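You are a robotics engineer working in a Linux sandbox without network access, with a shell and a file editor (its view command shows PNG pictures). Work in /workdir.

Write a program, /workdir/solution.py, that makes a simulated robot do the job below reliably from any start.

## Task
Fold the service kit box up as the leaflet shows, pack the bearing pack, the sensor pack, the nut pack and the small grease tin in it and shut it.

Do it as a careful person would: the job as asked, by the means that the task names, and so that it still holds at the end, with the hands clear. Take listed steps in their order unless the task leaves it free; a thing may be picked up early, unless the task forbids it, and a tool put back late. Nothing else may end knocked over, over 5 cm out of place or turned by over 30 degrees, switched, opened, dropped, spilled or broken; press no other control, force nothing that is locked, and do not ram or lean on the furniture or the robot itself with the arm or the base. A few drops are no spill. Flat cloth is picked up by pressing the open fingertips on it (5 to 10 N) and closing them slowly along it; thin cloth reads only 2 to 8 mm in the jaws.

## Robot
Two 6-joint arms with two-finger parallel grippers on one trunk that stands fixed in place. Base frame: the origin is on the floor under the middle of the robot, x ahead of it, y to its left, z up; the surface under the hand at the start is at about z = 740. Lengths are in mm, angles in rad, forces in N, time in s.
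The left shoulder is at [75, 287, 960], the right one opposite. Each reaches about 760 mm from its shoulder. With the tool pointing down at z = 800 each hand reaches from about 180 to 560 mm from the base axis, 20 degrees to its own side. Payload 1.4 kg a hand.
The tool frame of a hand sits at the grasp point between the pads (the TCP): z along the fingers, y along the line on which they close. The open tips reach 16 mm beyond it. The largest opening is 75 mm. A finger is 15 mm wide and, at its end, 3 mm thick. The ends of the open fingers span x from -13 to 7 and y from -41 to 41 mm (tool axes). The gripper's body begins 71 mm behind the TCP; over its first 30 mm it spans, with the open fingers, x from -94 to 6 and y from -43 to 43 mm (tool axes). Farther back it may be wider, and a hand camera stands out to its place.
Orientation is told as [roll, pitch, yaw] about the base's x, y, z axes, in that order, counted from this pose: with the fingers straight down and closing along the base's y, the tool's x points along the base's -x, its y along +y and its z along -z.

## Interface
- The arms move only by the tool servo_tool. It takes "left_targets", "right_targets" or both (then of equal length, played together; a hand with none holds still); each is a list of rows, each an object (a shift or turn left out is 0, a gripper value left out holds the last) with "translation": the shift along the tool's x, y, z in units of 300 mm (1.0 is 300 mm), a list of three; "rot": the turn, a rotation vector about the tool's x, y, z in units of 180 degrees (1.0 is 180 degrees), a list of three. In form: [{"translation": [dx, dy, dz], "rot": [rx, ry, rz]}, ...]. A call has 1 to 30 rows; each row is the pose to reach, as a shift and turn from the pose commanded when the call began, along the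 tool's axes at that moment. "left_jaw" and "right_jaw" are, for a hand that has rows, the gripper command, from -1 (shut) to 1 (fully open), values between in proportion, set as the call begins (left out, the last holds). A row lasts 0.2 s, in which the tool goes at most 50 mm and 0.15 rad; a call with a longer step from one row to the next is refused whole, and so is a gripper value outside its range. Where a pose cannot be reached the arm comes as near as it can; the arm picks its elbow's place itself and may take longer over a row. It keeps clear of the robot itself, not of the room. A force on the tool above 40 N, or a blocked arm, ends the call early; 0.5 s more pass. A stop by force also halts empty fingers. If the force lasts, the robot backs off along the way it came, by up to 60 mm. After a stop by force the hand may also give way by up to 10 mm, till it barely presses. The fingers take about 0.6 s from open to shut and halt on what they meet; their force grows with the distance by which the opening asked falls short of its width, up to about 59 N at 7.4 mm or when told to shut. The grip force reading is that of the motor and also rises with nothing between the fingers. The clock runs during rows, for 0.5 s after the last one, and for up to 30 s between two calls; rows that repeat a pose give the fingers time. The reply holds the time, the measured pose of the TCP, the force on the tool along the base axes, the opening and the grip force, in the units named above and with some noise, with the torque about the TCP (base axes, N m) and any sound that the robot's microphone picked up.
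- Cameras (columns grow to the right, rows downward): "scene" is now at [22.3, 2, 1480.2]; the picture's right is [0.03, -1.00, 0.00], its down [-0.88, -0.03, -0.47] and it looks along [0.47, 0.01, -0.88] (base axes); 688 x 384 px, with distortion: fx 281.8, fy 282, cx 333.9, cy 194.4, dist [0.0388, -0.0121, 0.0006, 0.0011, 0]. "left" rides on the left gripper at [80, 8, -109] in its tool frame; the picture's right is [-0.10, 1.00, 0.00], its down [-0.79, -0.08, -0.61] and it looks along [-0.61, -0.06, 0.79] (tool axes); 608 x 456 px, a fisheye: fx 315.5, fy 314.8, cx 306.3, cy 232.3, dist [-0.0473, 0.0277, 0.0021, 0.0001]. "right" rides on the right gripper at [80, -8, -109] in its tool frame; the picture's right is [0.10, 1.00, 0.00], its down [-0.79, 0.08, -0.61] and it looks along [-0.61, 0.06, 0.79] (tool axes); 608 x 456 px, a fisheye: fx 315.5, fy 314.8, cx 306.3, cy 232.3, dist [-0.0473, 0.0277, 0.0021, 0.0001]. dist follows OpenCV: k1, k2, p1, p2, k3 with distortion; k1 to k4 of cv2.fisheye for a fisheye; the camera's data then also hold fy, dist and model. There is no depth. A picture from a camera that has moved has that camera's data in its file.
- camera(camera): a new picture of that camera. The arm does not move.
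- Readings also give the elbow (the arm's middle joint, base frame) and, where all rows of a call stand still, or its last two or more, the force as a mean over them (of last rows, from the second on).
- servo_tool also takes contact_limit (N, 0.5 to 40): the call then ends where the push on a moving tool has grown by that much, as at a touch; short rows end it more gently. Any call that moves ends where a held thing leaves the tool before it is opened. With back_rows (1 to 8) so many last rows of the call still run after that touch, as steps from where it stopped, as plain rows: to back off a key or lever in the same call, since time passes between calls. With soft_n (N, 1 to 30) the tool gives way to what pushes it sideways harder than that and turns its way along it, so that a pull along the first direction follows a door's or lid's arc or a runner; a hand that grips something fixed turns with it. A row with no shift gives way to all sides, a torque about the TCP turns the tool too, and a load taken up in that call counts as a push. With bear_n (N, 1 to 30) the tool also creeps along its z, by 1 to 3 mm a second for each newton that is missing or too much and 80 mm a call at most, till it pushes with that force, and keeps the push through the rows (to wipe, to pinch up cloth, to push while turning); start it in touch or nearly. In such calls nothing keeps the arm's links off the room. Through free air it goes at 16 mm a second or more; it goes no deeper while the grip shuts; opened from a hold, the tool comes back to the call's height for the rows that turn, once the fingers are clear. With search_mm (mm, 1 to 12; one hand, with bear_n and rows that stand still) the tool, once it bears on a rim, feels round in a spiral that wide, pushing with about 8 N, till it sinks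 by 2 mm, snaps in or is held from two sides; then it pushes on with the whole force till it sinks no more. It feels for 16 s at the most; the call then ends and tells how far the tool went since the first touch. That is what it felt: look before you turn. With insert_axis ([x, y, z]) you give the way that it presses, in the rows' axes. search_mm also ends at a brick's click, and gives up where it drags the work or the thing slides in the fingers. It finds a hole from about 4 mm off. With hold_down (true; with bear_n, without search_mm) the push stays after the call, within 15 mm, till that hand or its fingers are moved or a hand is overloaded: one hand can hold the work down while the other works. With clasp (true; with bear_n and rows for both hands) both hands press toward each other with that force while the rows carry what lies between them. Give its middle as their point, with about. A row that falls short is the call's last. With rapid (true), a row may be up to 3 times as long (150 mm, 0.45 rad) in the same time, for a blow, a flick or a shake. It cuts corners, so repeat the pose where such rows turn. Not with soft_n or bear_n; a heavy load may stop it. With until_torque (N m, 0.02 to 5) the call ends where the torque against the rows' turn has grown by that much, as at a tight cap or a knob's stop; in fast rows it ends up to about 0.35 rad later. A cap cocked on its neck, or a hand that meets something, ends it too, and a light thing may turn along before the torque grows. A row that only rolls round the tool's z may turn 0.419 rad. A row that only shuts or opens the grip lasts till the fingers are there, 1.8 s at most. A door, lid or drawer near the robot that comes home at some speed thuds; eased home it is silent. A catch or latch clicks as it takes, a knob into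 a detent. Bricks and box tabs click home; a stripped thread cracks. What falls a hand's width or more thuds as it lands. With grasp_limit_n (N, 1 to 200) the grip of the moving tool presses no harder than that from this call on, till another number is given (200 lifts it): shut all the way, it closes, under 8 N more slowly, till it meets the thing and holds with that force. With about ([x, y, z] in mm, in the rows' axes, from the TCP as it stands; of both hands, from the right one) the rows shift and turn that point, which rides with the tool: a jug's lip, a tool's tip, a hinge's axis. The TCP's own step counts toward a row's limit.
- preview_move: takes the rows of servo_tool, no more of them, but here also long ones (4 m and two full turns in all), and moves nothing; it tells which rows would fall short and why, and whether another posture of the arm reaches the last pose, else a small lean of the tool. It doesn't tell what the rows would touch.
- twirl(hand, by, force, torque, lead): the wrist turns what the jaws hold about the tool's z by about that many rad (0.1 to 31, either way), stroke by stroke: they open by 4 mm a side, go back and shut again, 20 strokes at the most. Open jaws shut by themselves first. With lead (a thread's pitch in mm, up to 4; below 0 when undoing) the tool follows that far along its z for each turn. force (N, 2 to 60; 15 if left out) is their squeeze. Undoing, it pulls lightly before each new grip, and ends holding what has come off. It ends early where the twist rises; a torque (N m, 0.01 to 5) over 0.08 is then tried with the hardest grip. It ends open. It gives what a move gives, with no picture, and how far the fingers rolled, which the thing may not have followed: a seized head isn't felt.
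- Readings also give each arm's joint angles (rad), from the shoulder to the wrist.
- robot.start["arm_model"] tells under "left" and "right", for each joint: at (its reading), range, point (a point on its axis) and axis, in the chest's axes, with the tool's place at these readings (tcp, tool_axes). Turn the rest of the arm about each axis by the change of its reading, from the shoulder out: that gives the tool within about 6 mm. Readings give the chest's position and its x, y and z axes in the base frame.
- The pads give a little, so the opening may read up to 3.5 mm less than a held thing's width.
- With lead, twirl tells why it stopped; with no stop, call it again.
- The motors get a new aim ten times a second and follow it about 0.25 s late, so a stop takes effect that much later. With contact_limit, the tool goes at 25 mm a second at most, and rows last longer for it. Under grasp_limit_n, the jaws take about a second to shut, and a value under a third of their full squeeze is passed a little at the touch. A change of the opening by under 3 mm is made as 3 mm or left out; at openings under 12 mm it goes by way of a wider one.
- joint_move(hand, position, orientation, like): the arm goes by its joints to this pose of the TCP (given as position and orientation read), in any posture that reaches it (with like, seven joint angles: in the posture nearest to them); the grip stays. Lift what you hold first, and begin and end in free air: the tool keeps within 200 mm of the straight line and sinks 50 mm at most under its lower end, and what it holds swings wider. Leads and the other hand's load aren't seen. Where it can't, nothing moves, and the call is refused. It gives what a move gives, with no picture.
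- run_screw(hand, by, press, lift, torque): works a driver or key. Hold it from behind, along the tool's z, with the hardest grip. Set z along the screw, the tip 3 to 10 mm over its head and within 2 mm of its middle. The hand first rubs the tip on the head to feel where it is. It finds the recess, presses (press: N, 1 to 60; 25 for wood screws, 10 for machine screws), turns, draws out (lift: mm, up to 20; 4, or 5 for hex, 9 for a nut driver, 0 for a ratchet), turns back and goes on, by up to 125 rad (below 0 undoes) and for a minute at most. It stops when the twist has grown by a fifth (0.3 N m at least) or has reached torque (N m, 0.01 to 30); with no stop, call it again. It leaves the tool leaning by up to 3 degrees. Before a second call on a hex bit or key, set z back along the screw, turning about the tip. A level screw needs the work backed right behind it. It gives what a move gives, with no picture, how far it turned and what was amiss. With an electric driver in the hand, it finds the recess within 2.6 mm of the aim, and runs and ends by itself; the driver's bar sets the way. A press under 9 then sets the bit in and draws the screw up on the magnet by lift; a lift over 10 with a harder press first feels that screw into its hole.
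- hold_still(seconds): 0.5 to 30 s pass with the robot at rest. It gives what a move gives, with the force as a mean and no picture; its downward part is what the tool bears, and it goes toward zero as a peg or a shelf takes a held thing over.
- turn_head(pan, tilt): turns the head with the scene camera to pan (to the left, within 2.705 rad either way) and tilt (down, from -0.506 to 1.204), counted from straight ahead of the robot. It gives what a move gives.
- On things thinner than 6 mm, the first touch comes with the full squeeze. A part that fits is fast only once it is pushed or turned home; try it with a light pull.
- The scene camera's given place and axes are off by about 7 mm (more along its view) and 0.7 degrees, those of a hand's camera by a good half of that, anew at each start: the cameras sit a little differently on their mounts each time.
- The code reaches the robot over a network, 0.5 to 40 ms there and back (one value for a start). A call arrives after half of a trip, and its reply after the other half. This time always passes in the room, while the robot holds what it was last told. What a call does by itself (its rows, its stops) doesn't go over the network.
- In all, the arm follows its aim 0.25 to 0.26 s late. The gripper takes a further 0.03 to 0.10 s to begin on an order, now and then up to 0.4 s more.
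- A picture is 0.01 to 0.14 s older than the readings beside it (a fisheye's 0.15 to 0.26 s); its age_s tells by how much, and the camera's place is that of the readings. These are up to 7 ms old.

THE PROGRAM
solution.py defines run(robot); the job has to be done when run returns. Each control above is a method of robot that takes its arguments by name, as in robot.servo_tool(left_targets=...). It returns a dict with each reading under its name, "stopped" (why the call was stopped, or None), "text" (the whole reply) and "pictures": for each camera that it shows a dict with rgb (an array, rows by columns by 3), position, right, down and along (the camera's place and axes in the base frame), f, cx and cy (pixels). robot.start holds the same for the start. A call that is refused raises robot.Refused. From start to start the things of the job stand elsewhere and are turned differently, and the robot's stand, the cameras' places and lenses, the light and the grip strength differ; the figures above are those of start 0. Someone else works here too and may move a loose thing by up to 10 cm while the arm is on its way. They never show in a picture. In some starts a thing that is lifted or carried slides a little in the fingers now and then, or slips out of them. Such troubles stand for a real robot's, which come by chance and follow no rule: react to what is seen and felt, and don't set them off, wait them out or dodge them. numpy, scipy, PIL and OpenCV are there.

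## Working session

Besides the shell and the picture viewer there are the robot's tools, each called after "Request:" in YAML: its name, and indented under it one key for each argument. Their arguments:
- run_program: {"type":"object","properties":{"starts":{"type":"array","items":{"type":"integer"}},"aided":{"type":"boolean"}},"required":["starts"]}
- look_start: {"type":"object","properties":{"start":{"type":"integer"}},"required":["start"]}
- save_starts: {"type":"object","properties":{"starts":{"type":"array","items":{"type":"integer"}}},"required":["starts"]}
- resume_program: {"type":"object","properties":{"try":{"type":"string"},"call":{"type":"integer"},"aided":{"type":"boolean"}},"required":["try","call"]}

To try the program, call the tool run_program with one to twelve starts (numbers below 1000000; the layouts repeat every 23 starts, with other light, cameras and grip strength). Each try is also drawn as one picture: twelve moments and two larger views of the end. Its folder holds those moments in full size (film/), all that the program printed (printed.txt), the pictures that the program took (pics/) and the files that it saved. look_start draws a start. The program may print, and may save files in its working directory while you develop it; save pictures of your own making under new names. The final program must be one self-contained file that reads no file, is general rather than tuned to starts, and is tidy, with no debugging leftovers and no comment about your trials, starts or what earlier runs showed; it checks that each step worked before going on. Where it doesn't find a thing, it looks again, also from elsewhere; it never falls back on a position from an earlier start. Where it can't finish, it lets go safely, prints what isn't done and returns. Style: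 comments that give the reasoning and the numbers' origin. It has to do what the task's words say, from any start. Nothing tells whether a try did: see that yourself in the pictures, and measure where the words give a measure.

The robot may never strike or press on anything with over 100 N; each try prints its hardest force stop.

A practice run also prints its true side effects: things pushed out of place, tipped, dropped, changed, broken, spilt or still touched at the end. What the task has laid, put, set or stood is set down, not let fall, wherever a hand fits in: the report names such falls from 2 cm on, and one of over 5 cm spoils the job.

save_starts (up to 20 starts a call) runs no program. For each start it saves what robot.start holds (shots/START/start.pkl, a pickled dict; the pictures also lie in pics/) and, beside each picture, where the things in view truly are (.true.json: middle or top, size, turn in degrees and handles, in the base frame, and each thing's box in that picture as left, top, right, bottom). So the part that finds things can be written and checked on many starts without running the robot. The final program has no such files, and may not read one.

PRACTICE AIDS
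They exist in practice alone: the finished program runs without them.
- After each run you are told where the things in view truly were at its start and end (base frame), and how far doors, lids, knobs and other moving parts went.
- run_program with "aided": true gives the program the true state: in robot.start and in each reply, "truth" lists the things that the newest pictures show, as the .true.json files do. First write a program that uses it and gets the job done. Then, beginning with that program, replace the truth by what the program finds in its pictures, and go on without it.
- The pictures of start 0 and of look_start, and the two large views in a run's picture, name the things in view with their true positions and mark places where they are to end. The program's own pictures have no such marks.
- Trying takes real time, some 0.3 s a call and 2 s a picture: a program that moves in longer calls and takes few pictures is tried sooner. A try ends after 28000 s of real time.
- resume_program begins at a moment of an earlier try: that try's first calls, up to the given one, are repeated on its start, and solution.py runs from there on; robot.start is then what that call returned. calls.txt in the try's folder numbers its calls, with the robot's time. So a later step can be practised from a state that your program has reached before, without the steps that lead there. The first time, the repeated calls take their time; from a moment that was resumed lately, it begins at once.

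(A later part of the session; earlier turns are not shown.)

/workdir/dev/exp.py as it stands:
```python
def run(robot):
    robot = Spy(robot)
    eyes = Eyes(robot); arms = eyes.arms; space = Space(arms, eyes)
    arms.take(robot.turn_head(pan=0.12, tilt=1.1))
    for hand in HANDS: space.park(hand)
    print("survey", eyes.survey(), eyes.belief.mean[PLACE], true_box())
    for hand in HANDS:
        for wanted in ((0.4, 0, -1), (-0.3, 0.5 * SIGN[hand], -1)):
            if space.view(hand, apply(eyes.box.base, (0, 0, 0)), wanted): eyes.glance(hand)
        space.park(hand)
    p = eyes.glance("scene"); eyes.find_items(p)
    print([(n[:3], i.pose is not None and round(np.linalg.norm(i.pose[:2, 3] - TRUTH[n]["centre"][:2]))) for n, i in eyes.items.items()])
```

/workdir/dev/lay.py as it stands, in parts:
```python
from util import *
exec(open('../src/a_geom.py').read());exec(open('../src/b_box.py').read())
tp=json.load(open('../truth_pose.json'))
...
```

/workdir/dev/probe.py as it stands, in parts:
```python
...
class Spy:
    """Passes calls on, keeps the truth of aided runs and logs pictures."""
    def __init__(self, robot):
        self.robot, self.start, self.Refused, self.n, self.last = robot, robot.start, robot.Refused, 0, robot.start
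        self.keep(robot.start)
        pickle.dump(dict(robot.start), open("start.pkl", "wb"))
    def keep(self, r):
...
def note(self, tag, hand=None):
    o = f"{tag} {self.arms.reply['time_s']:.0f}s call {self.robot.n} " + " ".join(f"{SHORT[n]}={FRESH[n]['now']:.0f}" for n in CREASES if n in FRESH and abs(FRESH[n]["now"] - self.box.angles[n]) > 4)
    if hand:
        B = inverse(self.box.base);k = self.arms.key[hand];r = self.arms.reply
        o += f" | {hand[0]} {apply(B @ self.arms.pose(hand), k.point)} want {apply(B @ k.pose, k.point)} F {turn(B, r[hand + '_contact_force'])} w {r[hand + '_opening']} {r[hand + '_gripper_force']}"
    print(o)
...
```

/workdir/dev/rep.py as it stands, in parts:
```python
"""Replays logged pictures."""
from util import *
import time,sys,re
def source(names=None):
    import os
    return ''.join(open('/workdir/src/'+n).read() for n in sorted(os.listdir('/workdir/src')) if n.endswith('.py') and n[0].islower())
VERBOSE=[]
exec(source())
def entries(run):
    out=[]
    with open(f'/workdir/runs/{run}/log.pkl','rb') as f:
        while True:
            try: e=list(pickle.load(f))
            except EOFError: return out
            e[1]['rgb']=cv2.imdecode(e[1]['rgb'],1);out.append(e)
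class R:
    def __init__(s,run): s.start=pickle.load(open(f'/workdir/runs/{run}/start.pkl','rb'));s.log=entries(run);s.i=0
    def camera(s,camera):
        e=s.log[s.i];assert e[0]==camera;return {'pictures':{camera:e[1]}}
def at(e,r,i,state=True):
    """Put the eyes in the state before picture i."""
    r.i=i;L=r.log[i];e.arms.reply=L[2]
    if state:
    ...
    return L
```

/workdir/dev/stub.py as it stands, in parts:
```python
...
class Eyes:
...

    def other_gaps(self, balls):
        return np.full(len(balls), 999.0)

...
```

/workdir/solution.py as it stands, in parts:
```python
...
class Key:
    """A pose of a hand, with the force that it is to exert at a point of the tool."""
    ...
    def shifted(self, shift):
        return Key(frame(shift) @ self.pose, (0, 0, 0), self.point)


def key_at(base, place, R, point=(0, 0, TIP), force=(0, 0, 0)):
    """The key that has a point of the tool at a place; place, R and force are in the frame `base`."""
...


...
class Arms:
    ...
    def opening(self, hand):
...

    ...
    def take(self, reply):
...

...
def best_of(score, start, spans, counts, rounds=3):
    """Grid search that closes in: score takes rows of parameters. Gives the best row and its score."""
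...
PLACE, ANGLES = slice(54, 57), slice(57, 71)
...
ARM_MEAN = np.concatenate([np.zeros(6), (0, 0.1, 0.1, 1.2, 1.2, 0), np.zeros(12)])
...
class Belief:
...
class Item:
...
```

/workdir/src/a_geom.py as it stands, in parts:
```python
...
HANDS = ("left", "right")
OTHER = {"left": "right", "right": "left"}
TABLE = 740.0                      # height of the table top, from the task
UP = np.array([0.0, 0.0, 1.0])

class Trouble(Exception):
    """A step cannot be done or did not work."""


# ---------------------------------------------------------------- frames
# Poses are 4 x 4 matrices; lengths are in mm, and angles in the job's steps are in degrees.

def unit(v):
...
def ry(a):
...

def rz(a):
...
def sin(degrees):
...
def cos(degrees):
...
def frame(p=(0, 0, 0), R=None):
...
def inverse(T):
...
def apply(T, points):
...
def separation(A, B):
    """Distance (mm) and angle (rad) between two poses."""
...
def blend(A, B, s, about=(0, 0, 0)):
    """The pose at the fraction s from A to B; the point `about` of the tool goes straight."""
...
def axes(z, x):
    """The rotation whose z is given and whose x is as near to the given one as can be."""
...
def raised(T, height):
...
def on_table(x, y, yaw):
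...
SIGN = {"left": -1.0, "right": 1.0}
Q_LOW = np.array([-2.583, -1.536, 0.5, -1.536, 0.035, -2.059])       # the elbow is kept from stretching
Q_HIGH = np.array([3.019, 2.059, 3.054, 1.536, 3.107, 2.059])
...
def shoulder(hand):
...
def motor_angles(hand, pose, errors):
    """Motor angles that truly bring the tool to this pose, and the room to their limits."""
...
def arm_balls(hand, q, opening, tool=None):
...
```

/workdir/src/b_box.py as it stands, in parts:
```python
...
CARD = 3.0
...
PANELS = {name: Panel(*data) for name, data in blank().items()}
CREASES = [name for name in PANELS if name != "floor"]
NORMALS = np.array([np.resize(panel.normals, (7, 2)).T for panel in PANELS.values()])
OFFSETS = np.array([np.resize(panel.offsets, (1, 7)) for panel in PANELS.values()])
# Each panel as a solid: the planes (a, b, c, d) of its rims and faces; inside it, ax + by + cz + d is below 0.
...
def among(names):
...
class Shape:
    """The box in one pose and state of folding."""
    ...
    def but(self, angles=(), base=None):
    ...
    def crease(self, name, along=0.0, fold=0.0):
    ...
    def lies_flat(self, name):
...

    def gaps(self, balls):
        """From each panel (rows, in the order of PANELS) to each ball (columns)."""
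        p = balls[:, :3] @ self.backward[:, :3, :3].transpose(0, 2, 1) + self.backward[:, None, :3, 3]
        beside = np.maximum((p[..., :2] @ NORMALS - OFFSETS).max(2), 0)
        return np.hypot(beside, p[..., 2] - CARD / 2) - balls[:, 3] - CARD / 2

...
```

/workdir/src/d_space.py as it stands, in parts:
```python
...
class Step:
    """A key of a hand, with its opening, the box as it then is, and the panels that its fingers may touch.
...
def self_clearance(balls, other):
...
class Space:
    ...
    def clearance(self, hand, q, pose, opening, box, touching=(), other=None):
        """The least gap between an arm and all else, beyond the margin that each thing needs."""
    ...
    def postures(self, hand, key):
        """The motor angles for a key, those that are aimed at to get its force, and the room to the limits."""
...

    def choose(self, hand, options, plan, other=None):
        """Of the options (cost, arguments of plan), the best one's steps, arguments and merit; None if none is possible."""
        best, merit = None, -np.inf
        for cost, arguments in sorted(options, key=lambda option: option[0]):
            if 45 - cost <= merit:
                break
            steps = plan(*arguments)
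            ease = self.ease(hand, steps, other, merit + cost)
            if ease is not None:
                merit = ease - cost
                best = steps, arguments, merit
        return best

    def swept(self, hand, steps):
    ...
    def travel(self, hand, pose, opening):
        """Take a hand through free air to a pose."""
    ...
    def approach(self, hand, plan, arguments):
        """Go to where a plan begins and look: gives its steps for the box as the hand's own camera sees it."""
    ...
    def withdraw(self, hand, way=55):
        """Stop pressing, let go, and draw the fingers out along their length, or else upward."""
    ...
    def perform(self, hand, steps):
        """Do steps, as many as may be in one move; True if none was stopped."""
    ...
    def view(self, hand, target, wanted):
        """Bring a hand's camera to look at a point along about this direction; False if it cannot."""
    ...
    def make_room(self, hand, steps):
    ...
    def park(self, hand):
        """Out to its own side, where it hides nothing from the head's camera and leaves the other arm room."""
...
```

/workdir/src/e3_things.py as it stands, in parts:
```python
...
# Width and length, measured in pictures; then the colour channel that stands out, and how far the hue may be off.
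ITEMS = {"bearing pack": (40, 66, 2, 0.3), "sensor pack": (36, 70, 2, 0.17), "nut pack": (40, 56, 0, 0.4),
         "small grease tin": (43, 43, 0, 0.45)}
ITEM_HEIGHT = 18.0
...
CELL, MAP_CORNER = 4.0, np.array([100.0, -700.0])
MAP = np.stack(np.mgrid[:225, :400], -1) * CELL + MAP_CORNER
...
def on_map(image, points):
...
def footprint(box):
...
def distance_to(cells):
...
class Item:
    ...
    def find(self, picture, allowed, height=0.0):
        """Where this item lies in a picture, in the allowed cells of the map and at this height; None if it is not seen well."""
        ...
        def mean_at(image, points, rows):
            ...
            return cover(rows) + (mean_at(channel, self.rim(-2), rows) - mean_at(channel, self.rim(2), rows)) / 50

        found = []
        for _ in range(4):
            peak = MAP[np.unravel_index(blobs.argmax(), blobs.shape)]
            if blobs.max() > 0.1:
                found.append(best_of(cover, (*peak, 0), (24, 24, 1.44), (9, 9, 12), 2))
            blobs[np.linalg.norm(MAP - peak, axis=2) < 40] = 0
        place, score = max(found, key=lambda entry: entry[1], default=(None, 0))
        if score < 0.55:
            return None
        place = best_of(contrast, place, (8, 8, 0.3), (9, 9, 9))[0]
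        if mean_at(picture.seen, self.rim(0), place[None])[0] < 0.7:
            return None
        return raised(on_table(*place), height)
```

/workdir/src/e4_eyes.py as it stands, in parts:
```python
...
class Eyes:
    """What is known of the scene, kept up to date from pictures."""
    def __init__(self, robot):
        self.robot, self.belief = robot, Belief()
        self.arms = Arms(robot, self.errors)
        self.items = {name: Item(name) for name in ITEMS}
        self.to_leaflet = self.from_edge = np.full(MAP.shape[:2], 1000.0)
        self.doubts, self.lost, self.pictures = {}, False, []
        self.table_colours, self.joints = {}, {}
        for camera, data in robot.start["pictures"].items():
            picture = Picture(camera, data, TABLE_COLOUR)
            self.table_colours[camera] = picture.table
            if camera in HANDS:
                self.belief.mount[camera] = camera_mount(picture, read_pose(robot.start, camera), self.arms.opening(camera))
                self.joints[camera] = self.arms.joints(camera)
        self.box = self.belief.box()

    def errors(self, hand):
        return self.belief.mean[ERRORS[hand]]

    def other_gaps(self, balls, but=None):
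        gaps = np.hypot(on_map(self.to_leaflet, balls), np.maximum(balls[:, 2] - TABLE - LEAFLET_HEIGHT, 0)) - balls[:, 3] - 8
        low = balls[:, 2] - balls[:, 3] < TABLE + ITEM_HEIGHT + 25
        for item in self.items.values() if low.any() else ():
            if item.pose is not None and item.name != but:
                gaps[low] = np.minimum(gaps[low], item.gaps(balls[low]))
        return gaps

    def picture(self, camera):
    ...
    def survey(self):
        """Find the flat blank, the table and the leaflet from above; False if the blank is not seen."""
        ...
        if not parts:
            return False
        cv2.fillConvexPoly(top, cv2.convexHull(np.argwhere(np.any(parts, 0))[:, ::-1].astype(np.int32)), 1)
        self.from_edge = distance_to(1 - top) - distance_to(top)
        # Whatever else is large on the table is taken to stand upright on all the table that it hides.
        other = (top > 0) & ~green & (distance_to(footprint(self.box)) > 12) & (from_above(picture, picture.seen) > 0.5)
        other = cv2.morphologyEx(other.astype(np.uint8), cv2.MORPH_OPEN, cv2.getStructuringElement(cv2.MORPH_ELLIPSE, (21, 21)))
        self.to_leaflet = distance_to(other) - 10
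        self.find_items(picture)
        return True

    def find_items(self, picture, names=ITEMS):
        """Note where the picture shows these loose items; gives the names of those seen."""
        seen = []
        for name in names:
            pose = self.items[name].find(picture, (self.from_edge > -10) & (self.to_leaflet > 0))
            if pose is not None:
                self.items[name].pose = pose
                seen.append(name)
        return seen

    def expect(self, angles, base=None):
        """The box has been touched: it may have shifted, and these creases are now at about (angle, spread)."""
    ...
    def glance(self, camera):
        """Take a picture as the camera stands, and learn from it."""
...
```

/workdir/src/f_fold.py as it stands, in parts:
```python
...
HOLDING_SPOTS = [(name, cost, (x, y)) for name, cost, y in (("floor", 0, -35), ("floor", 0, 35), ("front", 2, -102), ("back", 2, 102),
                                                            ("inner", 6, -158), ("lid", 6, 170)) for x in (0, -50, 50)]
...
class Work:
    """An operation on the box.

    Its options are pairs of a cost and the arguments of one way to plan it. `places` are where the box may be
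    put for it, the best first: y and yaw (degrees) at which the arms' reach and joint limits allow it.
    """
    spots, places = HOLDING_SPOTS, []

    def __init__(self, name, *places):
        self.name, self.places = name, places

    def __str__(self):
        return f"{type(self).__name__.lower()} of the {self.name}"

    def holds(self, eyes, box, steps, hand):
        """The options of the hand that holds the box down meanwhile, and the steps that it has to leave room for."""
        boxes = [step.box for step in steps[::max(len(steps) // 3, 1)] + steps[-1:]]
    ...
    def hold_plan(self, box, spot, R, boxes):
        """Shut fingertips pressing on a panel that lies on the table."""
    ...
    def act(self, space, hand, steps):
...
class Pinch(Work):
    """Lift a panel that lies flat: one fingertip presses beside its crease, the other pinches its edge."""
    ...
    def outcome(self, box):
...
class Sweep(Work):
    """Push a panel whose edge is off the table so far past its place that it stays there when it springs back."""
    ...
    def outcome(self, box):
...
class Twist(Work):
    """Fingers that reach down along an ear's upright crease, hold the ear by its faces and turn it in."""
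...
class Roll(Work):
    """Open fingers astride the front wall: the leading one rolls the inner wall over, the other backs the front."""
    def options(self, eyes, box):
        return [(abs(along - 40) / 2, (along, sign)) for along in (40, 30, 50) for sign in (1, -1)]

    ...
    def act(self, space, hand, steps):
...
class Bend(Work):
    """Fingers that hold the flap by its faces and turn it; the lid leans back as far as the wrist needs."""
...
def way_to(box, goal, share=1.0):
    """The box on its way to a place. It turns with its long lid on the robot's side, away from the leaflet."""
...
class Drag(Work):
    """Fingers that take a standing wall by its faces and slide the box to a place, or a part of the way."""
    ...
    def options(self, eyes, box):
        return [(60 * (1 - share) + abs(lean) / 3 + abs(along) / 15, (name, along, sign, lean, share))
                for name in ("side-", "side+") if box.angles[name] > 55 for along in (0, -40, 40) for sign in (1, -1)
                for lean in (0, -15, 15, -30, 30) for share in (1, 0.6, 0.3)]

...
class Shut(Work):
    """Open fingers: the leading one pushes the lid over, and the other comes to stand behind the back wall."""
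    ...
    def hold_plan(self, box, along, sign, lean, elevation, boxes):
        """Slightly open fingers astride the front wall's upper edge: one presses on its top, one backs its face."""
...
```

```bash
cd /workdir; cat > src/f2_carry.py <<'EOF'


# ---------------------------------------------------------------- carrying the items

ITEM_GRIP = 12                     # N: several times an item's weight, and gentle on a carton
# Two rows of two in the box's frame, lengthwise: the fingers find room between the rows and at the walls.
SLOTS = {"nut pack": (41, 32), "bearing pack": (-36, 32), "small grease tin": (45, -24), "sensor pack": (-31, -26)}


def grasps(item):
    """Ways to hold an item by two opposite sides: cost, the key in the item's frame, and the width between the pads."""
    ways = []
    for yaw in range(0, 360, 30 if item.round else 90):
        width = item.width if yaw % 180 == 0 else item.length
        # Leaning outward lengthens the reach; at 51 degrees the camera is just above the table.
        for lean in (0, -15, 15, -30, -44, -51) if width < 68 else ():
            R = rz(np.radians(yaw)) @ axes(-UP, (0, 1, 0)) @ ry(np.radians(lean))
            ahead = 7 * sin(abs(lean)) / cos(lean)
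            for short in (0, 7, 16)[:1 if lean > -30 else 2 if item.round else 3]:
                tip = rz(np.radians(yaw))[:, 1] * np.sign(lean) * (ahead - short) + UP * (2 + 6 * sin(abs(lean)) + 4 * (lean < -50))
                ways.append((abs(lean) / 3 + short + (width - item.width), (key_at(np.eye(4), tip, R), width)))
    return ways


def pick_plan(box, pose, grasp, width):
    key, wide = Key(pose @ grasp.pose), min(width + 24, 75)
    touching = ["table"] + [name for name in PANELS if box.lies_flat(name)]
    steps = [Step(key.shifted(height * UP), wide, box, touching, exact=not height) for height in (75, 22, 0)]
    return steps + [Step(key, width, box, touching, grip=ITEM_GRIP)]


def put_plan(box, pose, grasp, width, goal):
    """Carry it low, and high only where a wall is to be crossed: what slips out should not fall far."""
    touching = ["table"] + [name for name in PANELS if box.lies_flat(name)]
    way = [blend(pose, goal, s) for s in np.linspace(0, 1, int(separation(pose, goal)[0] / 35) + 2)]
    near = box.gaps(np.array([(*T[:2, 3], TABLE + 35, 75) for T in way]))[~among(touching)].min(0, initial=1) < 0
    over = ITEM_HEIGHT + 8 + 40 * (np.convolve(near, (1, 1, 0))[1:-1] > 0)

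    def step(T, height, press=0, **manner):
        return Step(Key(raised(T @ grasp.pose, height), (0, 0, -press)), width, box, touching, grip=ITEM_GRIP, **manner)

    steps = [step(T, height, speed=90, spin=45) for T, height in zip(way, over)]
    steps += [step(goal, over[-1] - 6, exact=True), step(goal, 6), step(goal, -1, 3, speed=20)]
    steps += [Step(step(goal, height).key, width + 9, box, touching) for height in (0, over[-1] + 30)]
    return steps


def free_of(item, pose, others, margin):
    rim = np.column_stack([apply(pose, item.rim(0)), np.zeros(24)])
    return all(other.gaps(rim).min() > margin for other in others if other is not item and other.pose is not None)


def slots(item, eyes):
    """Places in the box, with their cost: its own slot, or else wherever the other items have left room."""
    own, goals = np.array(SLOTS[item.name]), []
    for spot in [own] + [np.array((x, y)) for x in np.linspace(-1, 1, 7) * (77 - item.length / 2) for y in (-25, 3, 32)]:
        poses = [eyes.box.base @ frame((*spot, CARD), rz(np.radians(yaw))) for yaw in (range(0, 360, 30) if item.round else (90, 270))]
        if free_of(item, poses[0], eyes.items.values(), 5):
            goals += [(np.linalg.norm(spot - own) / 2, pose) for pose in poses]
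    return goals


def spare_places(item, eyes, room):
    """Places on the table within easy reach, with their cost; `room` maps the distance from where the box will be."""
    goals = []
    for spot in MAP[::5, ::5].reshape(-1, 2):
        reach = min(np.linalg.norm(spot - shoulder(hand)[:2]) for hand in HANDS)
        way = np.linalg.norm(spot - item.pose[:2, 3])
        if 230 < reach < 590 and 40 < way < 450 and min(on_map(image, [spot])[0] for image in (room, eyes.from_edge)) > 20:
            for yaw in np.radians((0, 90)):
                pose = on_table(*spot, yaw)
                rim = apply(pose, item.rim(0))
                margin = min(on_map(room, rim).min() + 15, on_map(eyes.from_edge, rim).min(), on_map(eyes.to_leaflet, rim).min() - 40)
                if margin > 15 and free_of(item, pose, eyes.items.values(), 25):
                    cost = way / 25 + max(reach - 480, 0) / 8 + max(35 - margin, 0) / 2
                    goals += [(cost, pose), (cost, pose @ frame(R=rz(np.pi)))]
    return sorted(goals, key=lambda goal: goal[0])[:60]
EOF
cat > src/g_job.py <<'EOF'


# ---------------------------------------------------------------- the job

# Where the box may be put for a work: y and yaw (degrees), the best first. Worked out from the arms' reach and
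# joint limits, so that one place serves as many works in a row as can be.
FAR_SIDE = [(120, 25), (160, 20), (60, 35), (160, 35), (60, -35)]
FRONT = [(30, -22), (0, -22), (50, -32), (20, -10), (0, 0), (80, -22), (-20, -32)]
FAR_WING = [(30, 20), (0, 28), (60, 28), (0, 10), (30, 38)]
NEAR_WING = [(20, -10), (0, 0), (0, -20), (40, 10)]
LID = [(30, 10), (30, 20), (0, 0), (80, 0), (30, -15)]
ENOUGH = 5                         # the merit from which a work is done where the box lies


class Job:
    def __init__(self, robot):
        self.robot, self.eyes = robot, Eyes(robot)
        self.arms = self.eyes.arms
        self.space = Space(self.arms, self.eyes)
        self.locked, self.attempts = False, Counter()

    def count(self, what, most):
        self.attempts[what] += 1
        if self.attempts[what] > most:
            raise Defeat(f"the {what} has not worked")

    def clear_view(self):
        for hand in HANDS:
            self.space.park(hand)

    def find_blank(self):
        self.clear_view()
        for pan, tilt in ((0.12, 1.1), (0.4, 1.0), (-0.3, 1.0), (0.1, 0.8)):
            self.arms.take(self.robot.turn_head(pan=pan, tilt=tilt))
            if self.eyes.survey():
                break
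        else:
            raise Defeat("the flat box is not to be seen")
        # Two views from each hand teach the filter most of that arm's errors.
        for hand in HANDS:
            for wanted in ((0.4, 0, -1), (-0.3, 0.5 * SIGN[hand], -1)):
                if self.space.view(hand, self.eyes.box.base[:3, 3], wanted):
                    self.eyes.glance(hand)
            self.space.park(hand)
        self.eyes.map_table(self.eyes.glance("scene"))

    def find_item(self, item):
        """Look for an item with the head, and then with the hands: where it was, and all over the table."""
        eyes, last, item.pose = self.eyes, item.pose, None
        self.clear_view()
        if eyes.find_items(eyes.glance("scene"), [item]):
            return
        spots = [last[:3, 3]] if last is not None else []
        spots += [eyes.box.base[:3, 3]] * self.locked + [(x, y, TABLE) for y in (-120, -330, 100, 330) for x in (380, 600)]
        for spot in spots:
            hand = "right" if spot[1] < 50 else "left"
            if self.space.view(hand, np.array(spot), (0.3, 0, -1)) and eyes.find_items(eyes.glance(hand), [item]):
                return
        raise Defeat(f"the {item.name} is not to be found")

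    def inspect(self, *cameras):
        """Look at the box till its place and the angles of the creases last worked on are clear."""
        eyes = self.eyes
        for camera in cameras + ("scene",):
            if eyes.doubts or eyes.lost or camera == cameras[0]:
                eyes.glance(camera)
        for turn_number in range(4):
            if eyes.lost:
                self.clear_view()
                eyes.glance("scene")
            if not eyes.doubts and not eyes.lost:
                return
            C = eyes.box.crease(next(iter(eyes.doubts), "front"))
            hand = OTHER[cameras[0]] if turn_number % 2 else cameras[0]
            way = C[:3, 1] * np.sign(C[:3, 1] @ (C[:3, 3] - shoulder(hand))) * (1, 1, 0)
            if self.space.view(hand, C[:3, 3], (way if turn_number < 2 else -0.3 * way) - UP):
                eyes.glance(hand)
        eyes.doubts.clear()

    def assign(self, work, box, at_least=-np.inf):
        """How a work is best done: merit, hand, its arguments, and those of the other hand's hold; None if it cannot be."""
        space, plan = self.space, partial(work.plan, box)
        options = dict.fromkeys(HANDS, work.options(self.eyes, box))
        choices = {hand: space.choose(hand, options[hand], plan, None, at_least) for hand in HANDS}
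        for _ in range(8):
            hand = max(HANDS, key=lambda hand: choices[hand][2] if choices[hand] else -np.inf)
            if choices[hand] is None:
                break
            steps, arguments, merit = choices[hand]
            if work.spots is None:
                return merit, hand, arguments, None
            holds, meanwhile = work.holds(self.eyes, box, steps, OTHER[hand])
            hold = space.choose(OTHER[hand], holds, partial(work.hold_plan, box), space.swept(hand, meanwhile))
            if hold is not None:
                return merit, hand, arguments, hold[1]
            options[hand] = [option for option in options[hand] if option[1] is not arguments]
            choices[hand] = space.choose(hand, options[hand], plan, None, at_least)
        return None

    def carry_out(self, work, merit, hand, arguments, hold):
        space, eyes, other = self.space, self.eyes, OTHER[hand]
        print(f"== {work}: {hand} {merit:.0f}", [a if np.isscalar(a) else a[:, 2].round(1).tolist() for a in arguments], hold and hold[0], f"call {self.robot.n}")  # DEV
        self.count(str(work), 20 if isinstance(work, Drag) else 6)
        before, begun = eyes.box, False
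        try:
            if hold is None:
                space.make_room(hand, work.plan(before, *arguments))
            else:
                space.make_room(other, work.hold_plan(before, *hold))
                space.perform(other, space.approach(other, work.hold_plan, hold))
            steps, begun = space.approach(hand, work.plan, arguments), True
            if not work.act(space, hand, steps):
                raise Trouble("the hand was stopped")
        except Trouble as trouble:
            print(f"{work}: {trouble}")
            space.withdraw(hand)
        if hold is not None:
            space.withdraw(other)
        if begun:
            eyes.expect(work.outcome(before), steps[-1].box.base if isinstance(work, Drag) else None)
        self.locked = self.locked or work.locked
        self.inspect(hand, other)

    def place_for(self, work):
        """The place where the box should be put for this work."""
        eyes, best = self.eyes, None
        items, eyes.items = eyes.items, {}                 # those in the way will be moved
        for y, yaw in work.places:
            # As near to the robot as the table allows, but the arms are cramped nearer than x = 405.
            x = next(x for x in range(405, 600, 5) if on_map(eyes.from_edge, [(x, y)])[0] > 100 or x > 590)
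            goal = on_table(x, y, np.radians(yaw))
            gaps = [on_map(eyes.to_leaflet, np.argwhere(footprint(box)) * CELL + MAP_CORNER).min() for box in way_to(eyes.box, goal)]
            choice = min(gaps) >= min(gaps[0] - 4, 5) and self.assign(work, eyes.box.but(base=goal), best[0] if best else -np.inf)
            if choice:
                best = choice[0], goal
                if choice[0] > 2 * ENOUGH:
                    break
        eyes.items = items
        return best

    def move_box(self, goal):
        eyes = self.eyes
        taken = np.any([footprint(box) for box in way_to(eyes.box, goal)], 0)
        if not self.locked:
            # The flat front's corners, 203 mm from the floor's middle, will swing about all the places in FRONT.
            taken |= np.hypot(MAP[..., 0] - goal[0, 3], np.minimum(MAP[..., 1] - FRONT[0][0], 0)) < 203
        room = distance_to(taken) - 20
        for item in sorted(eyes.items.values(), key=lambda item: 0 if item.pose is None else item.pose[1, 3]):
            while not item.packed and (item.pose is None or on_map(room, apply(item.pose, item.rim(0))).min() < -8):
                self.carry(item, lambda: spare_places(item, eyes, room))
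        for _ in range(4):
            drag = Drag(goal)
            choice = self.assign(drag, eyes.box)
            if choice is None:
                raise Defeat("the box cannot be moved to where the arms reach it")
            self.carry_out(drag, *choice)
            shift, angle = separation(goal, eyes.box.base)
            if shift < 12 and angle < 0.08:
                return

    def advance(self, works):
        """Do the one of these works that suits best as the box lies, or else move the box for the first."""
        choices = [(self.assign(work, self.eyes.box), work) for work in works]
        choice, work = max(choices, key=lambda entry: entry[0][0] if entry[0] else -np.inf)
        if (choice is None or choice[0] < ENOUGH) and max(self.eyes.box.angles[side] for side in SIDES) > 55:
            place = self.place_for(works[0])
            if place is not None and (choice is None or place[0] > choice[0] + ENOUGH):
                self.count(f"placing for the {works[0]}", 4)
                return self.move_box(place[1])
        if choice is None:
            raise Defeat(f"the arms have no way to do the {works[0]}")
        self.carry_out(work, *choice)

    def folds_left(self):
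        """The works that may come next, by the leaflet's steps and the angles that the creases have kept."""
        angle = self.eyes.box.angles

        def upright(name, least, places):
            # From 13 degrees on, an edge is far enough off the table for a finger to push it.
            return [] if angle[name] >= least else [(Pinch if angle[name] < 13 else Sweep)(name, places)]

        if not self.locked:
            sides = upright("side+", 65, FAR_SIDE) + upright("side-", 65, FAR_SIDE)
            ears = [Twist(name, FAR_SIDE if "back" in name else FRONT) for name in ("back ear+", "front ear+", "front ear-", "back ear-") if angle[name] < 70]
            front = (Roll("inner wall", FRONT) if angle["front"] > 30 else
                     Sweep("front", FRONT) if angle["top"] + angle["inner"] + angle["front"] > 17 else Pinch("top", FRONT))
            return sides or ears or [front]
        if angle["back"] < 15:
            # The wings and the flap can only be got off the table while the lid still lies on it.
            return (upright("wing-", 75, NEAR_WING) + upright("flap", 13, LID) + upright("wing+", 75, FAR_WING)) or [Sweep("back", LID)]
        return [Bend("flap", LID)] if angle["flap"] < 55 else []

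    def choose_carry(self, item, goals):
        """The best hand, grasp and goal for moving an item; None if there are none."""
        space, box, best = self.space, self.eyes.box, (-np.inf, None)
        pose, item.pose = item.pose, None                  # it is no obstacle to the fingers that take it
        for hand in HANDS:
            picks = [(space.ease(hand, pick_plan(box, pose, *grasp)), cost, grasp) for cost, grasp in grasps(item)]
            for ease, cost, grasp in sorted((pick for pick in picks if pick[0] is not None), key=lambda pick: pick[1] - pick[0])[:8]:
                if ease - cost > best[0]:
                    put = space.choose(hand, [(extra + cost, (goal,)) for extra, goal in goals], partial(put_plan, box, pose, *grasp), None, best[0])
                    if put is not None:
                        best = min(put[2], ease - cost), (hand, grasp, put[1][0])
        item.pose = pose
        return best[1]

    def carry(self, item, goals):
        """Take an item to the best of the places that `goals` gives; False if none is within reach as it lies."""
        space, eyes, arms = self.space, self.eyes, self.arms
        self.count(f"carrying of the {item.name}", 10)
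        if item.pose is None:
            self.find_item(item)
        choice = self.choose_carry(item, goals())
        if choice is None:
            return False
        hand, grasp, goal = choice
        print(f"== carry {item.name}: {hand} z {grasp[0].pose[:3, 2].round(2)} {item.pose[:2, 3]} -> {goal[:3, 3]} call {self.robot.n}")  # DEV
        try:
            before, steps = item.pose, pick_plan(eyes.box, item.pose, *grasp)
            space.make_room(hand, steps + put_plan(eyes.box, before, *grasp, goal))
            space.travel(hand, steps[0].key.pose, 75)
            if not eyes.find_items(eyes.glance(hand), [item], 130):
                self.find_item(item)
                return True
            item.pose = item.turned_like(before)
            shift, angle = separation(before, item.pose)
            if shift > 25 or angle > 0.35:
                return True
            pose, item.pose = item.pose, None
            space.perform(hand, pick_plan(eyes.box, pose, *grasp))
            eyes.note("grasp", hand)  # DEV
            item.pose, arms.carrying = pose, True
            if abs(arms.opening(hand) - grasp[1]) > 7 or not space.perform(hand, put_plan(eyes.box, pose, *grasp, goal)):
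                raise Trouble("it is not held")
            item.pose = goal
        except Trouble as trouble:
            print(f"{item.name}: {trouble}")
            space.withdraw(hand, 90)
        arms.carrying = False
        if not eyes.find_items(eyes.glance(hand), [item], 150):
            self.find_item(item)
        return True

    def pack(self):
        eyes = self.eyes
        for name in SLOTS:
            item = eyes.items[name]
            while not item.packed:
                if not self.carry(item, lambda: slots(item, eyes)):
                    # A grasp that reaches far is too slanted for the box: bring the item nearer first.
                    if not self.carry(item, lambda: spare_places(item, eyes, distance_to(footprint(eyes.box)) - 40)):
                        raise Defeat(f"the {name} is out of reach")

    def is_shut(self):
        angle = self.eyes.box.angles
        return angle["back"] > 80 and angle["back"] + angle["lid"] > 174 and angle["flap"] > 75

    def run(self):
        self.find_blank()
        while self.folds_left():
            self.advance(self.folds_left())
        self.pack()
        while not self.is_shut():
            self.advance([Shut("lid", LID)])
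        self.clear_view()
EOF
python3 - <<'EOF'
def sub(f,a,b):
    s=open(f).read(); assert a in s,(f,a); open(f,'w').write(s.replace(a,b,1))
sub('src/a_geom.py','''class Trouble(Exception):
    """A step cannot be done or did not work."""
''','''class Trouble(Exception):
    """A step did not work; it may be tried again."""


class Defeat(Exception):
    """The job cannot be finished."""
''')
sub('src/b_box.py','CREASES = [name for name in PANELS if name != "floor"]\n','CREASES = [name for name in PANELS if name != "floor"]\nSIDES = ("side-", "side+")\n')
sub('src/f_fold.py','''    spots, places = HOLDING_SPOTS, []

    def __init__(self, name, *places):''','''    spots, locked = HOLDING_SPOTS, False

    def __init__(self, name, places=()):''')
sub('src/f_fold.py','''    def __init__(self, name, *places):
        super().__init__(name, *places)''','''    def __init__(self, name, places):
        super().__init__(name, places)''')
sub('src/f_fold.py','for name in ("side-", "side+") if','for name in SIDES if')
sub('src/d_space.py','''    def choose(self, hand, options, plan, other=None):
        """Of the options (cost, arguments of plan), the best one's steps, arguments and merit; None if none is possible."""
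        best, merit = None, -np.inf
''','''    def choose(self, hand, options, plan, other=None, merit=-np.inf):
        """Of the options (cost, arguments of plan), the best one's steps, arguments and merit; None if none has this merit."""
        best = None
''')
sub('src/e3_things.py','''    def gaps(self, balls):''','''    def turned_like(self, other):
        """Its pose, of all that look alike the one that is turned most like another."""
        turns = range(0, 360, 2 if self.round else 180)
        return min((self.pose @ frame(R=rz(np.radians(angle))) for angle in turns), key=lambda pose: separation(pose, other)[1])

    def gaps(self, balls):''')
sub('src/e3_things.py','''        place, score = max(found, key=lambda entry: entry[1], default=(None, 0))
        if score < 0.55:
            return None
        place = best_of(contrast, place, (8, 8, 0.3), (9, 9, 9))[0]
        if mean_at(picture.seen, self.rim(0), place[None])[0] < 0.7:
            return None
        return raised(on_table(*place), height)''','''        found = [entry for entry in found if mean_at(picture.seen, self.rim(0), entry[0][None])[0] > 0.7]
        place, score = max(found, key=lambda entry: entry[1], default=(None, 0))
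        return raised(on_table(*best_of(contrast, place, (8, 8, 0.3), (9, 9, 9))[0]), height) if score > 0.55 else None''')
sub('src/e4_eyes.py','''        self.box = self.belief.box()
        green = from_above''','''        self.box = self.belief.box()
        return self.map_table(picture)

    def map_table(self, picture):
        green = from_above''')
sub('src/e4_eyes.py','''        self.find_items(picture)
        return True

    def find_items(self, picture, names=ITEMS):
        """Note where the picture shows these loose items; gives the names of those seen."""
        seen = []
        for name in names:
            pose = self.items[name].find(picture, (self.from_edge > -10) & (self.to_leaflet > 0))
            if pose is not None:
                self.items[name].pose = pose
                seen.append(name)
        return seen
''','''        self.find_items(picture, self.items.values())
        return True

    def find_items(self, picture, items, within=np.inf):
        """Note where the picture shows these items, within so many mm of where they were; gives those seen."""
        seen, base = [], inverse(self.box.base)
        inside = (abs(MAP @ base[:2, :2].T + base[:2, 3]) < (85, 68)).all(2) & (self.box.angles["front"] > 80)
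        for item in items:
            allowed = (self.from_edge > -10) & (self.to_leaflet > 0)
            if item.pose is not None:
                allowed &= np.linalg.norm(MAP - item.pose[:2, 3], axis=2) < within
            for cells, height in ((allowed & ~inside, 0), (allowed & inside, CARD)):
                pose = item.find(picture, cells, height) if cells.any() and item not in seen else None
                if pose is not None:
                    item.pose, item.packed = pose, on_map(inside, pose[None, :2, 3])[0] > 0.5
                    seen.append(item)
        return seen
''')
sub('src/e4_eyes.py','def other_gaps(self, balls, but=None):','def other_gaps(self, balls):')
sub('src/e4_eyes.py','if item.pose is not None and item.name != but:','if item.pose is not None:')
EOF
cat > dev/mk.sh <<'EOF'
cd /workdir; cat src/a_*.py src/b_*.py src/c_*.py src/d_*.py src/e[1-4]_*.py src/f_fold.py src/f2_carry.py src/g_job.py > dev/all.py; cat dev/all.py dev/probe.py dev/exp.py > solution.py
EOF
cat > dev/map.py <<'EOF'
"""Plan-only feasibility of each folding step over box poses."""
import sys,time,json,numpy as np
VERBOSE=[];exec(open('/workdir/dev/all.py').read())
ERR=ARM_MEAN
class E:
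    from_edge=to_leaflet=np.full(MAP.shape[:2],999.);items={}
    def errors(s,h): return ERR
    other_gaps=Eyes.other_gaps
class A:
    def joints_for(s,h,p): return motor_angles(h,p,ERR)
OPS=[('ps-',Pinch('side-'),{}),('ss-',Sweep('side-',0),{'side-':20}),('ps+',Pinch('side+'),{'side-':80}),('ss+',Sweep('side+',0),{'side+':20}),
('b+',Twist('back ear+'),{'side+':80}),('b-',Twist('back ear-'),{'back ear+':85}),
('f-',Twist('front ear-'),{'back ear-':85}),('f+',Twist('front ear+'),{'front ear-':85}),
('pt',Pinch('top'),{'front ear+':85}),('sf',Sweep('front',0),{'inner':23,'top':3}),
('roll',Roll('x'),{'front':42,'inner':27}),
('pw-',Pinch('wing-'),{'front':90,'top':80,'inner':100,'side-':90,'side+':90,'front ear-':90,'front ear+':90}),('sw-',Sweep('wing-',0),{'wing-':20}),
('pf',Pinch('flap'),{'wing-':95}),('pw+',Pinch('wing+'),{'flap':21}),('sw+',Sweep('wing+',0),{'wing+':20}),
('sb',Sweep('back',0),{'wing+':95}),('ff',Bend('flap'),{'back':33,'lid':13}),
('shut',Shut('lid'),{'back':24,'lid':12,'flap':67})]
def job():
    j=Job.__new__(Job);j.eyes=E();j.space=Space(A(),j.eyes);return j
def test(p,only=None):
    j=job();ang=dict.fromkeys(CREASES,0.);o=[];t=time.time()
    for n,w,st in OPS:
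        ang.update(st)
        if only and n not in only: continue
        c=j.assign(w,Shape(on_table(p[0],p[1],np.radians(p[2])),ang),-15)
        o.append('--' if c is None else f'{c[1][0]}{c[0]:.0f}')
    return f'{str(p):16}'+''.join(f'{x:>5}' for x in o)+f' {time.time()-t:.0f}s'
if __name__=='__main__':
    from multiprocessing import Pool
    P=eval(sys.argv[1]);only=sys.argv[2].split(',') if len(sys.argv)>2 else None
    print(' '*16+''.join(f'{o[0]:>5}' for o in OPS if not only or o[0] in only))
    with Pool(2) as pool:
        for r in pool.imap(partial(test,only=only),P): print(r,flush=True)
EOF
sh dev/mk.sh; cd dev; export OMP_NUM_THREADS=1 OPENBLAS_NUM_THREADS=1; time python3 map.py "[(x,y,a) for x in (405,450) for y in (-20,20,60) for a in (-35,-22,-10,0)]" f-,f+,pt,roll,pw-,pf
```

```text
                   f-   f+   pt roll  pw-   pf
(405, -20, -35)   l17   r1  l10   --  l-1  l26 8s
(405, -20, -22)   l21  r12   --   --  l11  l41 8s
(405, -20, -10)   l31  r24   r6  r31  l19  l44 7s
(405, -20, 0)     r17  r24  r11  r19  l23  l42 5s
(405, 20, -35)    l17  r-7   l9   r8   l5  l30 25s
(405, 20, -22)    l21   r9  l11   --  l12  l40 7s
(405, 20, -10)    l32  r19  r-2  r26  l17  l42 8s
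(405, 20, 0)      l23  r24   r6  r11  l23  l45 7s
(405, 60, -35)    l17 r-15   l9  r22   l4  l29 33s
(405, 60, -22)    l26   r2  l11   --  l14  l40 8s
(405, 60, -10)    l32  r12   l9  r17  l19  l41 8s
(405, 60, 0)      l32  r22  r-3   --  l22  l44 8s
(450, -20, -35)   l28   r4   --   --   --   l3 8s
(450, -20, -22)   l31  r12  r-6  r29 l-15  l35 6s
(450, -20, -10)   l23  r24   r3  r10  l11  l41 7s
(450, -20, 0)     r21  r22  r11   --  l20  l38 5s
(450, 20, -35)    l32  r-4   l9   -- l-13   l1 7s
(450, 20, -22)    l32  r12 r-14  r23   l1  l34 8s
(450, 20, -10)    l31  r17  r-4   --  l10  l42 7s
(450, 20, 0)      l22  r22   r3   --  l20  l45 8s
(450, 60, -35)    l32 r-11   l9  r13 l-14  l-1 27s
(450, 60, -22)    l32  r-1  l11  r13   l6  l34 7s
(450, 60, -10)    l32  r10 r-11   --  l11  l41 7s
(450, 60, 0)      l31   r2  r-8   --  l18  l43 6s
real	1m59.237s
user	3m45.410s
sys	0m0.165s
```

```bash
cd /workdir/dev; cat > m2.py <<'EOF'
from map import *
np.set_printoptions(precision=2,suppress=True,linewidth=170)
def why(j,hand,steps,other=None):
    s=j.space;worst=(99,);wc=(99,)
    for i,st in enumerate(steps):
        q,aim,room=s.postures(hand,st.key)
        r=[np.minimum(q-Q_LOW,Q_HIGH-q),np.minimum(aim-Q_LOW,Q_HIGH-aim)+.04,.5-abs(aim-q)]
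        k=np.unravel_index(np.argmin(r),(3,6))
        if 100*room-4<worst[0]: worst=(100*room-4,i,'qag'[k[0]]+str(k[1]+1))
        if room<0: continue
        c=s.clearance(hand,q,st.key.pose,st.opening,st.box,st.touching,other);ca=self_clearance(arm_balls(hand,aim,st.opening),other);cs=self_clearance(arm_balls(hand,q,st.opening),other)
        if min(c,ca)<wc[0]: wc=(min(c,ca),i,'aim' if ca<c else 'self' if cs==c else 'box')
    return f'reach {worst[0]:.0f}@{worst[1:]} clear {wc[0]:.0f}@{wc[1:]}'
def state(op,p):
    ang=dict.fromkeys(CREASES,0.)
    for n,w,st in OPS:
        ang.update(st)
        if n==op: return w,Shape(on_table(p[0],p[1],np.radians(p[2])),ang)
if __name__=='__main__':
    j=job()
    for p in eval(sys.argv[2]):
        w,box=state(sys.argv[1],p)
        for hand in sys.argv[3].split(','):
            for c,a in sorted(w.options(j.eyes,box),key=lambda o:o[0])[:int(sys.argv[4])]:
                steps=w.plan(box,*a);o=why(j,hand,steps)
                if w.spots is not None and j.space.ease(hand,steps) is not None:
                    holds,m=w.holds(j.eyes,box,steps,OTHER[hand]);h=j.space.choose(OTHER[hand],holds,partial(w.hold_plan,box),j.space.swept(hand,m))
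                    o+=f' hold {h and (h[1][0],round(h[2]))}'
                print(p,hand[0],np.array(a,float),o)
EOF
export OMP_NUM_THREADS=1 OPENBLAS_NUM_THREADS=1; python3 m2.py roll "[(405,20,-22),(405,60,0),(450,20,-10),(450,20,0),(450,20,-35)]" right 6; python3 m2.py pt "[(405,20,-10),(450,20,-10),(450,20,0)]" left,right 6
```

```text
(405, 20, -22) r [40.  1.] reach -42@(0, 'q6') clear 6@(14, 'box')
(405, 20, -22) r [40. -1.] reach 31@(9, 'g4') clear -26@(1, 'self')
(405, 20, -22) r [30.  1.] reach -40@(0, 'q6') clear 6@(14, 'box')
(405, 20, -22) r [30. -1.] reach 32@(9, 'g5') clear -17@(1, 'self')
(405, 20, -22) r [50.  1.] reach -45@(0, 'q6') clear 6@(14, 'box')
(405, 20, -22) r [50. -1.] reach 31@(9, 'g4') clear -34@(1, 'self')
(405, 60, 0) r [40.  1.] reach -88@(0, 'q6') clear 99@()
(405, 60, 0) r [40. -1.] reach -19@(16, 'q3') clear 6@(14, 'box')
(405, 60, 0) r [30.  1.] reach -87@(0, 'q6') clear 99@()
(405, 60, 0) r [30. -1.] reach -38@(16, 'q3') clear 6@(14, 'box')
(405, 60, 0) r [50.  1.] reach -89@(0, 'q6') clear 99@()
(405, 60, 0) r [50. -1.] reach -4@(16, 'q4') clear 6@(14, 'box')
(450, 20, -10) r [40.  1.] reach -79@(0, 'q6') clear 99@()
(450, 20, -10) r [40. -1.] reach -14@(16, 'q3') clear 6@(14, 'box')
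(450, 20, -10) r [30.  1.] reach -78@(0, 'q6') clear 99@()
(450, 20, -10) r [30. -1.] reach -37@(16, 'q3') clear 6@(14, 'box')
(450, 20, -10) r [50.  1.] reach -80@(0, 'q6') clear 99@()
(450, 20, -10) r [50. -1.] reach -2@(16, 'q4') clear 6@(14, 'box')
(450, 20, 0) r [40.  1.] reach -103@(0, 'q6') clear 99@()
(450, 20, 0) r [40. -1.] reach -49@(16, 'q3') clear 6@(14, 'box')
(450, 20, 0) r [30.  1.] reach -103@(0, 'q6') clear 99@()
(450, 20, 0) r [30. -1.] reach -58@(16, 'q3') clear 6@(14, 'box')
(450, 20, 0) r [50.  1.] reach -104@(0, 'q6') clear 99@()
(450, 20, 0) r [50. -1.] reach -40@(16, 'q3') clear 6@(14, 'box')
(450, 20, -35) r [40.  1.] reach -6@(0, 'q6') clear 6@(14, 'box')
(450, 20, -35) r [40. -1.] reach 27@(9, 'g4') clear -17@(1, 'self')
(450, 20, -35) r [30.  1.] reach -2@(0, 'q6') clear 6@(14, 'box')
(450, 20, -35) r [30. -1.] reach 28@(9, 'g4') clear -9@(1, 'self')
(450, 20, -35) r [50.  1.] reach -9@(0, 'q6') clear 6@(14, 'box')
(450, 20, -35) r [50. -1.] reach 27@(9, 'g4') clear -25@(1, 'self')
(405, 20, -10) l [ 0.  1.  0. 38.] reach -45@(11, 'q6') clear 99@()
(405, 20, -10) l [ 0. -1.  0. 38.] reach -83@(0, 'q3') clear -11@(8, 'box')
(405, 20, -10) l [-60.   1.   0.  38.] reach -35@(11, 'q6') clear 99@()
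(405, 20, -10) l [-60.  -1.   0.  38.] reach -40@(0, 'q3') clear -12@(8, 'box')
(405, 20, -10) l [60.  1.  0. 38.] reach -68@(0, 'q6') clear 99@()
(405, 20, -10) l [60. -1.  0. 38.] reach -128@(0, 'q3') clear -15@(9, 'box')
(405, 20, -10) r [ 0.  1.  0. 38.] reach -42@(0, 'q6') clear 99@()
(405, 20, -10) r [ 0. -1.  0. 38.] reach -46@(11, 'q4') clear -7@(7, 'box')
(405, 20, -10) r [-60.   1.   0.  38.] reach -27@(0, 'q6') clear -15@(9, 'box')
(405, 20, -10) r [-60.  -1.   0.  38.] reach -12@(11, 'q4') clear -12@(8, 'box')
(405, 20, -10) r [60.  1.  0. 38.] reach -52@(0, 'q6') clear 99@()
(405, 20, -10) r [60. -1.  0. 38.] reach -81@(11, 'q4') clear -8@(7, 'box')
(450, 20, -10) l [ 0.  1.  0. 38.] reach -52@(11, 'q6') clear 99@()
(450, 20, -10) l [ 0. -1.  0. 38.] reach -111@(0, 'q3') clear -11@(8, 'box')
(450, 20, -10) l [-60.   1.   0.  38.] reach -44@(11, 'q6') clear 99@()
(450, 20, -10) l [-60.  -1.   0.  38.] reach -66@(0, 'q3') clear -12@(8, 'box')
(450, 20, -10) l [60.  1.  0. 38.] reach -102@(0, 'q6') clear 99@()
(450, 20, -10) l [60. -1.  0. 38.] reach -159@(0, 'q3') clear 99@()
(450, 20, -10) r [ 0.  1.  0. 38.] reach -48@(0, 'q6') clear 99@()
(450, 20, -10) r [ 0. -1.  0. 38.] reach -78@(11, 'q4') clear -7@(7, 'box')
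(450, 20, -10) r [-60.   1.   0.  38.] reach -37@(0, 'q6') clear -15@(9, 'box')
(450, 20, -10) r [-60.  -1.   0.  38.] reach -36@(11, 'q4') clear -12@(8, 'box')
(450, 20, -10) r [60.  1.  0. 38.] reach -61@(11, 'q4') clear 99@()
(450, 20, -10) r [60. -1.  0. 38.] reach -115@(11, 'q4') clear 10@(6, 'box')
(450, 20, 0) l [ 0.  1.  0. 38.] reach -72@(0, 'q3') clear 99@()
(450, 20, 0) l [ 0. -1.  0. 38.] reach -129@(0, 'q3') clear -11@(8, 'box')
(450, 20, 0) l [-60.   1.   0.  38.] reach -38@(0, 'q3') clear 99@()
(450, 20, 0) l [-60.  -1.   0.  38.] reach -89@(0, 'q3') clear -12@(8, 'box')
(450, 20, 0) l [60.  1.  0. 38.] reach -110@(0, 'q3') clear 99@()
(450, 20, 0) l [60. -1.  0. 38.] reach -171@(0, 'q3') clear 99@()
(450, 20, 0) r [ 0.  1.  0. 38.] reach -72@(0, 'q6') clear 99@()
(450, 20, 0) r [ 0. -1.  0. 38.] reach -71@(11, 'q4') clear -7@(7, 'box')
(450, 20, 0) r [-60.   1.   0.  38.] reach -64@(0, 'q6') clear 99@()
(450, 20, 0) r [-60.  -1.   0.  38.] reach -20@(11, 'q4') clear -12@(8, 'box')
(450, 20, 0) r [60.  1.  0. 38.] reach -77@(0, 'q6') clear 99@()
(450, 20, 0) r [60. -1.  0. 38.] reach -114@(11, 'q4') clear 22@(2, 'box')
```

```bash
cd /workdir; python3 - <<'EOF'
def sub(f,a,b):
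    s=open(f).read(); assert a in s,(f,a); open(f,'w').write(s.replace(a,b,1))
sub('src/f_fold.py','for along in (40, 30, 50) for sign in (1, -1)]','for along in (40, 30, 50, 58) for sign in (1, -1)]')
sub('src/g_job.py','FRONT = [(30, -22), (0, -22), (50, -32), (20, -10), (0, 0), (80, -22), (-20, -32)]','FRONT = [(55, -12), (45, -22), (20, -10), (20, -22), (65, -24), (0, 0), (60, -34), (-20, -10)]')
sub('src/g_job.py','''    def run(self):
        self.find_blank()
        while''','''    def run(self):
        if not self.attempts:  # DEV
            self.find_blank()
        while''')
s=open('dev/probe.py').read()
s=s.replace('''        pickle.dump(dict(robot.start), open("start.pkl", "wb"))''','''        pickle.dump(dict(robot.start), open("start.pkl", "wb")); self.t0 = time.time()''')
s+='''

def snapshot(job):
    e, a = job.eyes, job.arms
    state = dict(belief=(e.belief.mean, e.belief.cover, e.belief.mount), maps=(e.to_leaflet.astype(np.float16), e.from_edge.astype(np.float16)), tc=e.table_colours, joints=e.joints,
                 items={n: (i.pose, i.packed) for n, i in e.items.items()}, arms=(a.command, a.goal, a.play, a.trim, a.jaw, a.clicks, {k: v for k, v in a.reply.items() if k != "pictures"}),
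                 grip=job.space.grip, locked=job.locked, n=job.robot.n, truth=dict(TRUTH))
    with open(f"state_{job.robot.n}.pkl", "wb") as f: pickle.dump(state, f)


def restore(robot, state):
    job = Job.__new__(Job); e = job.eyes = Eyes.__new__(Eyes); a = job.arms = e.arms = Arms.__new__(Arms)
    job.robot = e.robot = a.robot = robot; e.belief = Belief(); e.belief.mean, e.belief.cover, e.belief.mount = state["belief"]; e.box = e.belief.box()
    e.to_leaflet, e.from_edge = (m.astype(np.float32) for m in state["maps"]); e.table_colours, e.joints = state["tc"], state["joints"]
    e.items = {name: Item(name) for name in ITEMS}; e.doubts, e.lost, e.pictures = {}, False, []
    for n, i in e.items.items(): i.pose, i.packed = state["items"][n]
    a.command, a.goal, a.play, a.trim, a.jaw, a.clicks, a.reply = state["arms"]; a.errors, a.carrying = e.errors, False
    a.key = {h: Key(a.pose(h)) for h in HANDS}
    job.space = Space(a, e); job.space.grip = state["grip"]; job.locked, job.attempts = state["locked"], Counter(resumed=1); robot.n = state["n"]; TRUTH.update(state["truth"])
    return job


def wrap(name):
    plain = getattr(Job, name)
    def method(self, *a):
        snapshot(self)
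        if name == "advance" and any(STOP_AT and re.search(STOP_AT, str(w)) for w in a[0]): raise Defeat("stop here")
        print(f"-- {name} call {self.robot.n} {self.arms.reply['time_s']:.0f}s real {time.time() - self.robot.t0:.0f}s box {self.eyes.belief.mean[PLACE] * (1, 1, 0.2865)}")
        return plain(self, *a)
    setattr(Job, name, method)
wrap("advance"); wrap("carry")
STATE = None; STOP_AT = None


def run(robot):
    import base64, zlib, traceback
    robot = Spy(robot)
    job = restore(robot, pickle.loads(zlib.decompress(base64.b64decode(STATE)))) if STATE else Job(robot)
    try:
        job.run(); print("DONE")
    except Exception as x:
        print("FAILED", repr(x), "" if isinstance(x, Defeat) else traceback.format_exc()[-900:])
    print(f"end call {robot.n} {job.arms.reply['time_s']:.0f}s real {time.time() - robot.t0:.0f}s cpu {time.process_time():.0f}s")
'''
open('dev/probe.py','w').write(s)
EOF
cat > dev/mk.sh <<'EOF'
# mk.sh [run call] : builds solution.py, with the state of that run at that call for resuming
cd /workdir; cat src/a_*.py src/b_*.py src/c_*.py src/d_*.py src/e[1-4]_*.py src/f_fold.py src/f2_carry.py src/g_job.py > dev/all.py; cat dev/all.py dev/probe.py dev/exp.py > solution.py
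if [ -n "$1" ]; then python3 -c "
import base64,zlib
print('STATE =',base64.b64encode(zlib.compress(open('runs/$1/state_$2.pkl','rb').read())))" >> solution.py; fi
python3 -m pyflakes solution.py 2>/dev/null | head
EOF
echo 'STOP_AT = "twist"' > dev/exp.py
sed -i "s/return ''.join(open('\/workdir\/src\/'+n).*/return open('\/workdir\/dev\/all.py').read()/" dev/rep.py
sh dev/mk.sh; python3 -c "
exec(open('solution.py').read())"; python3 -m pyflakes --version
```

```text
python3.13: No module named pyflakes
```

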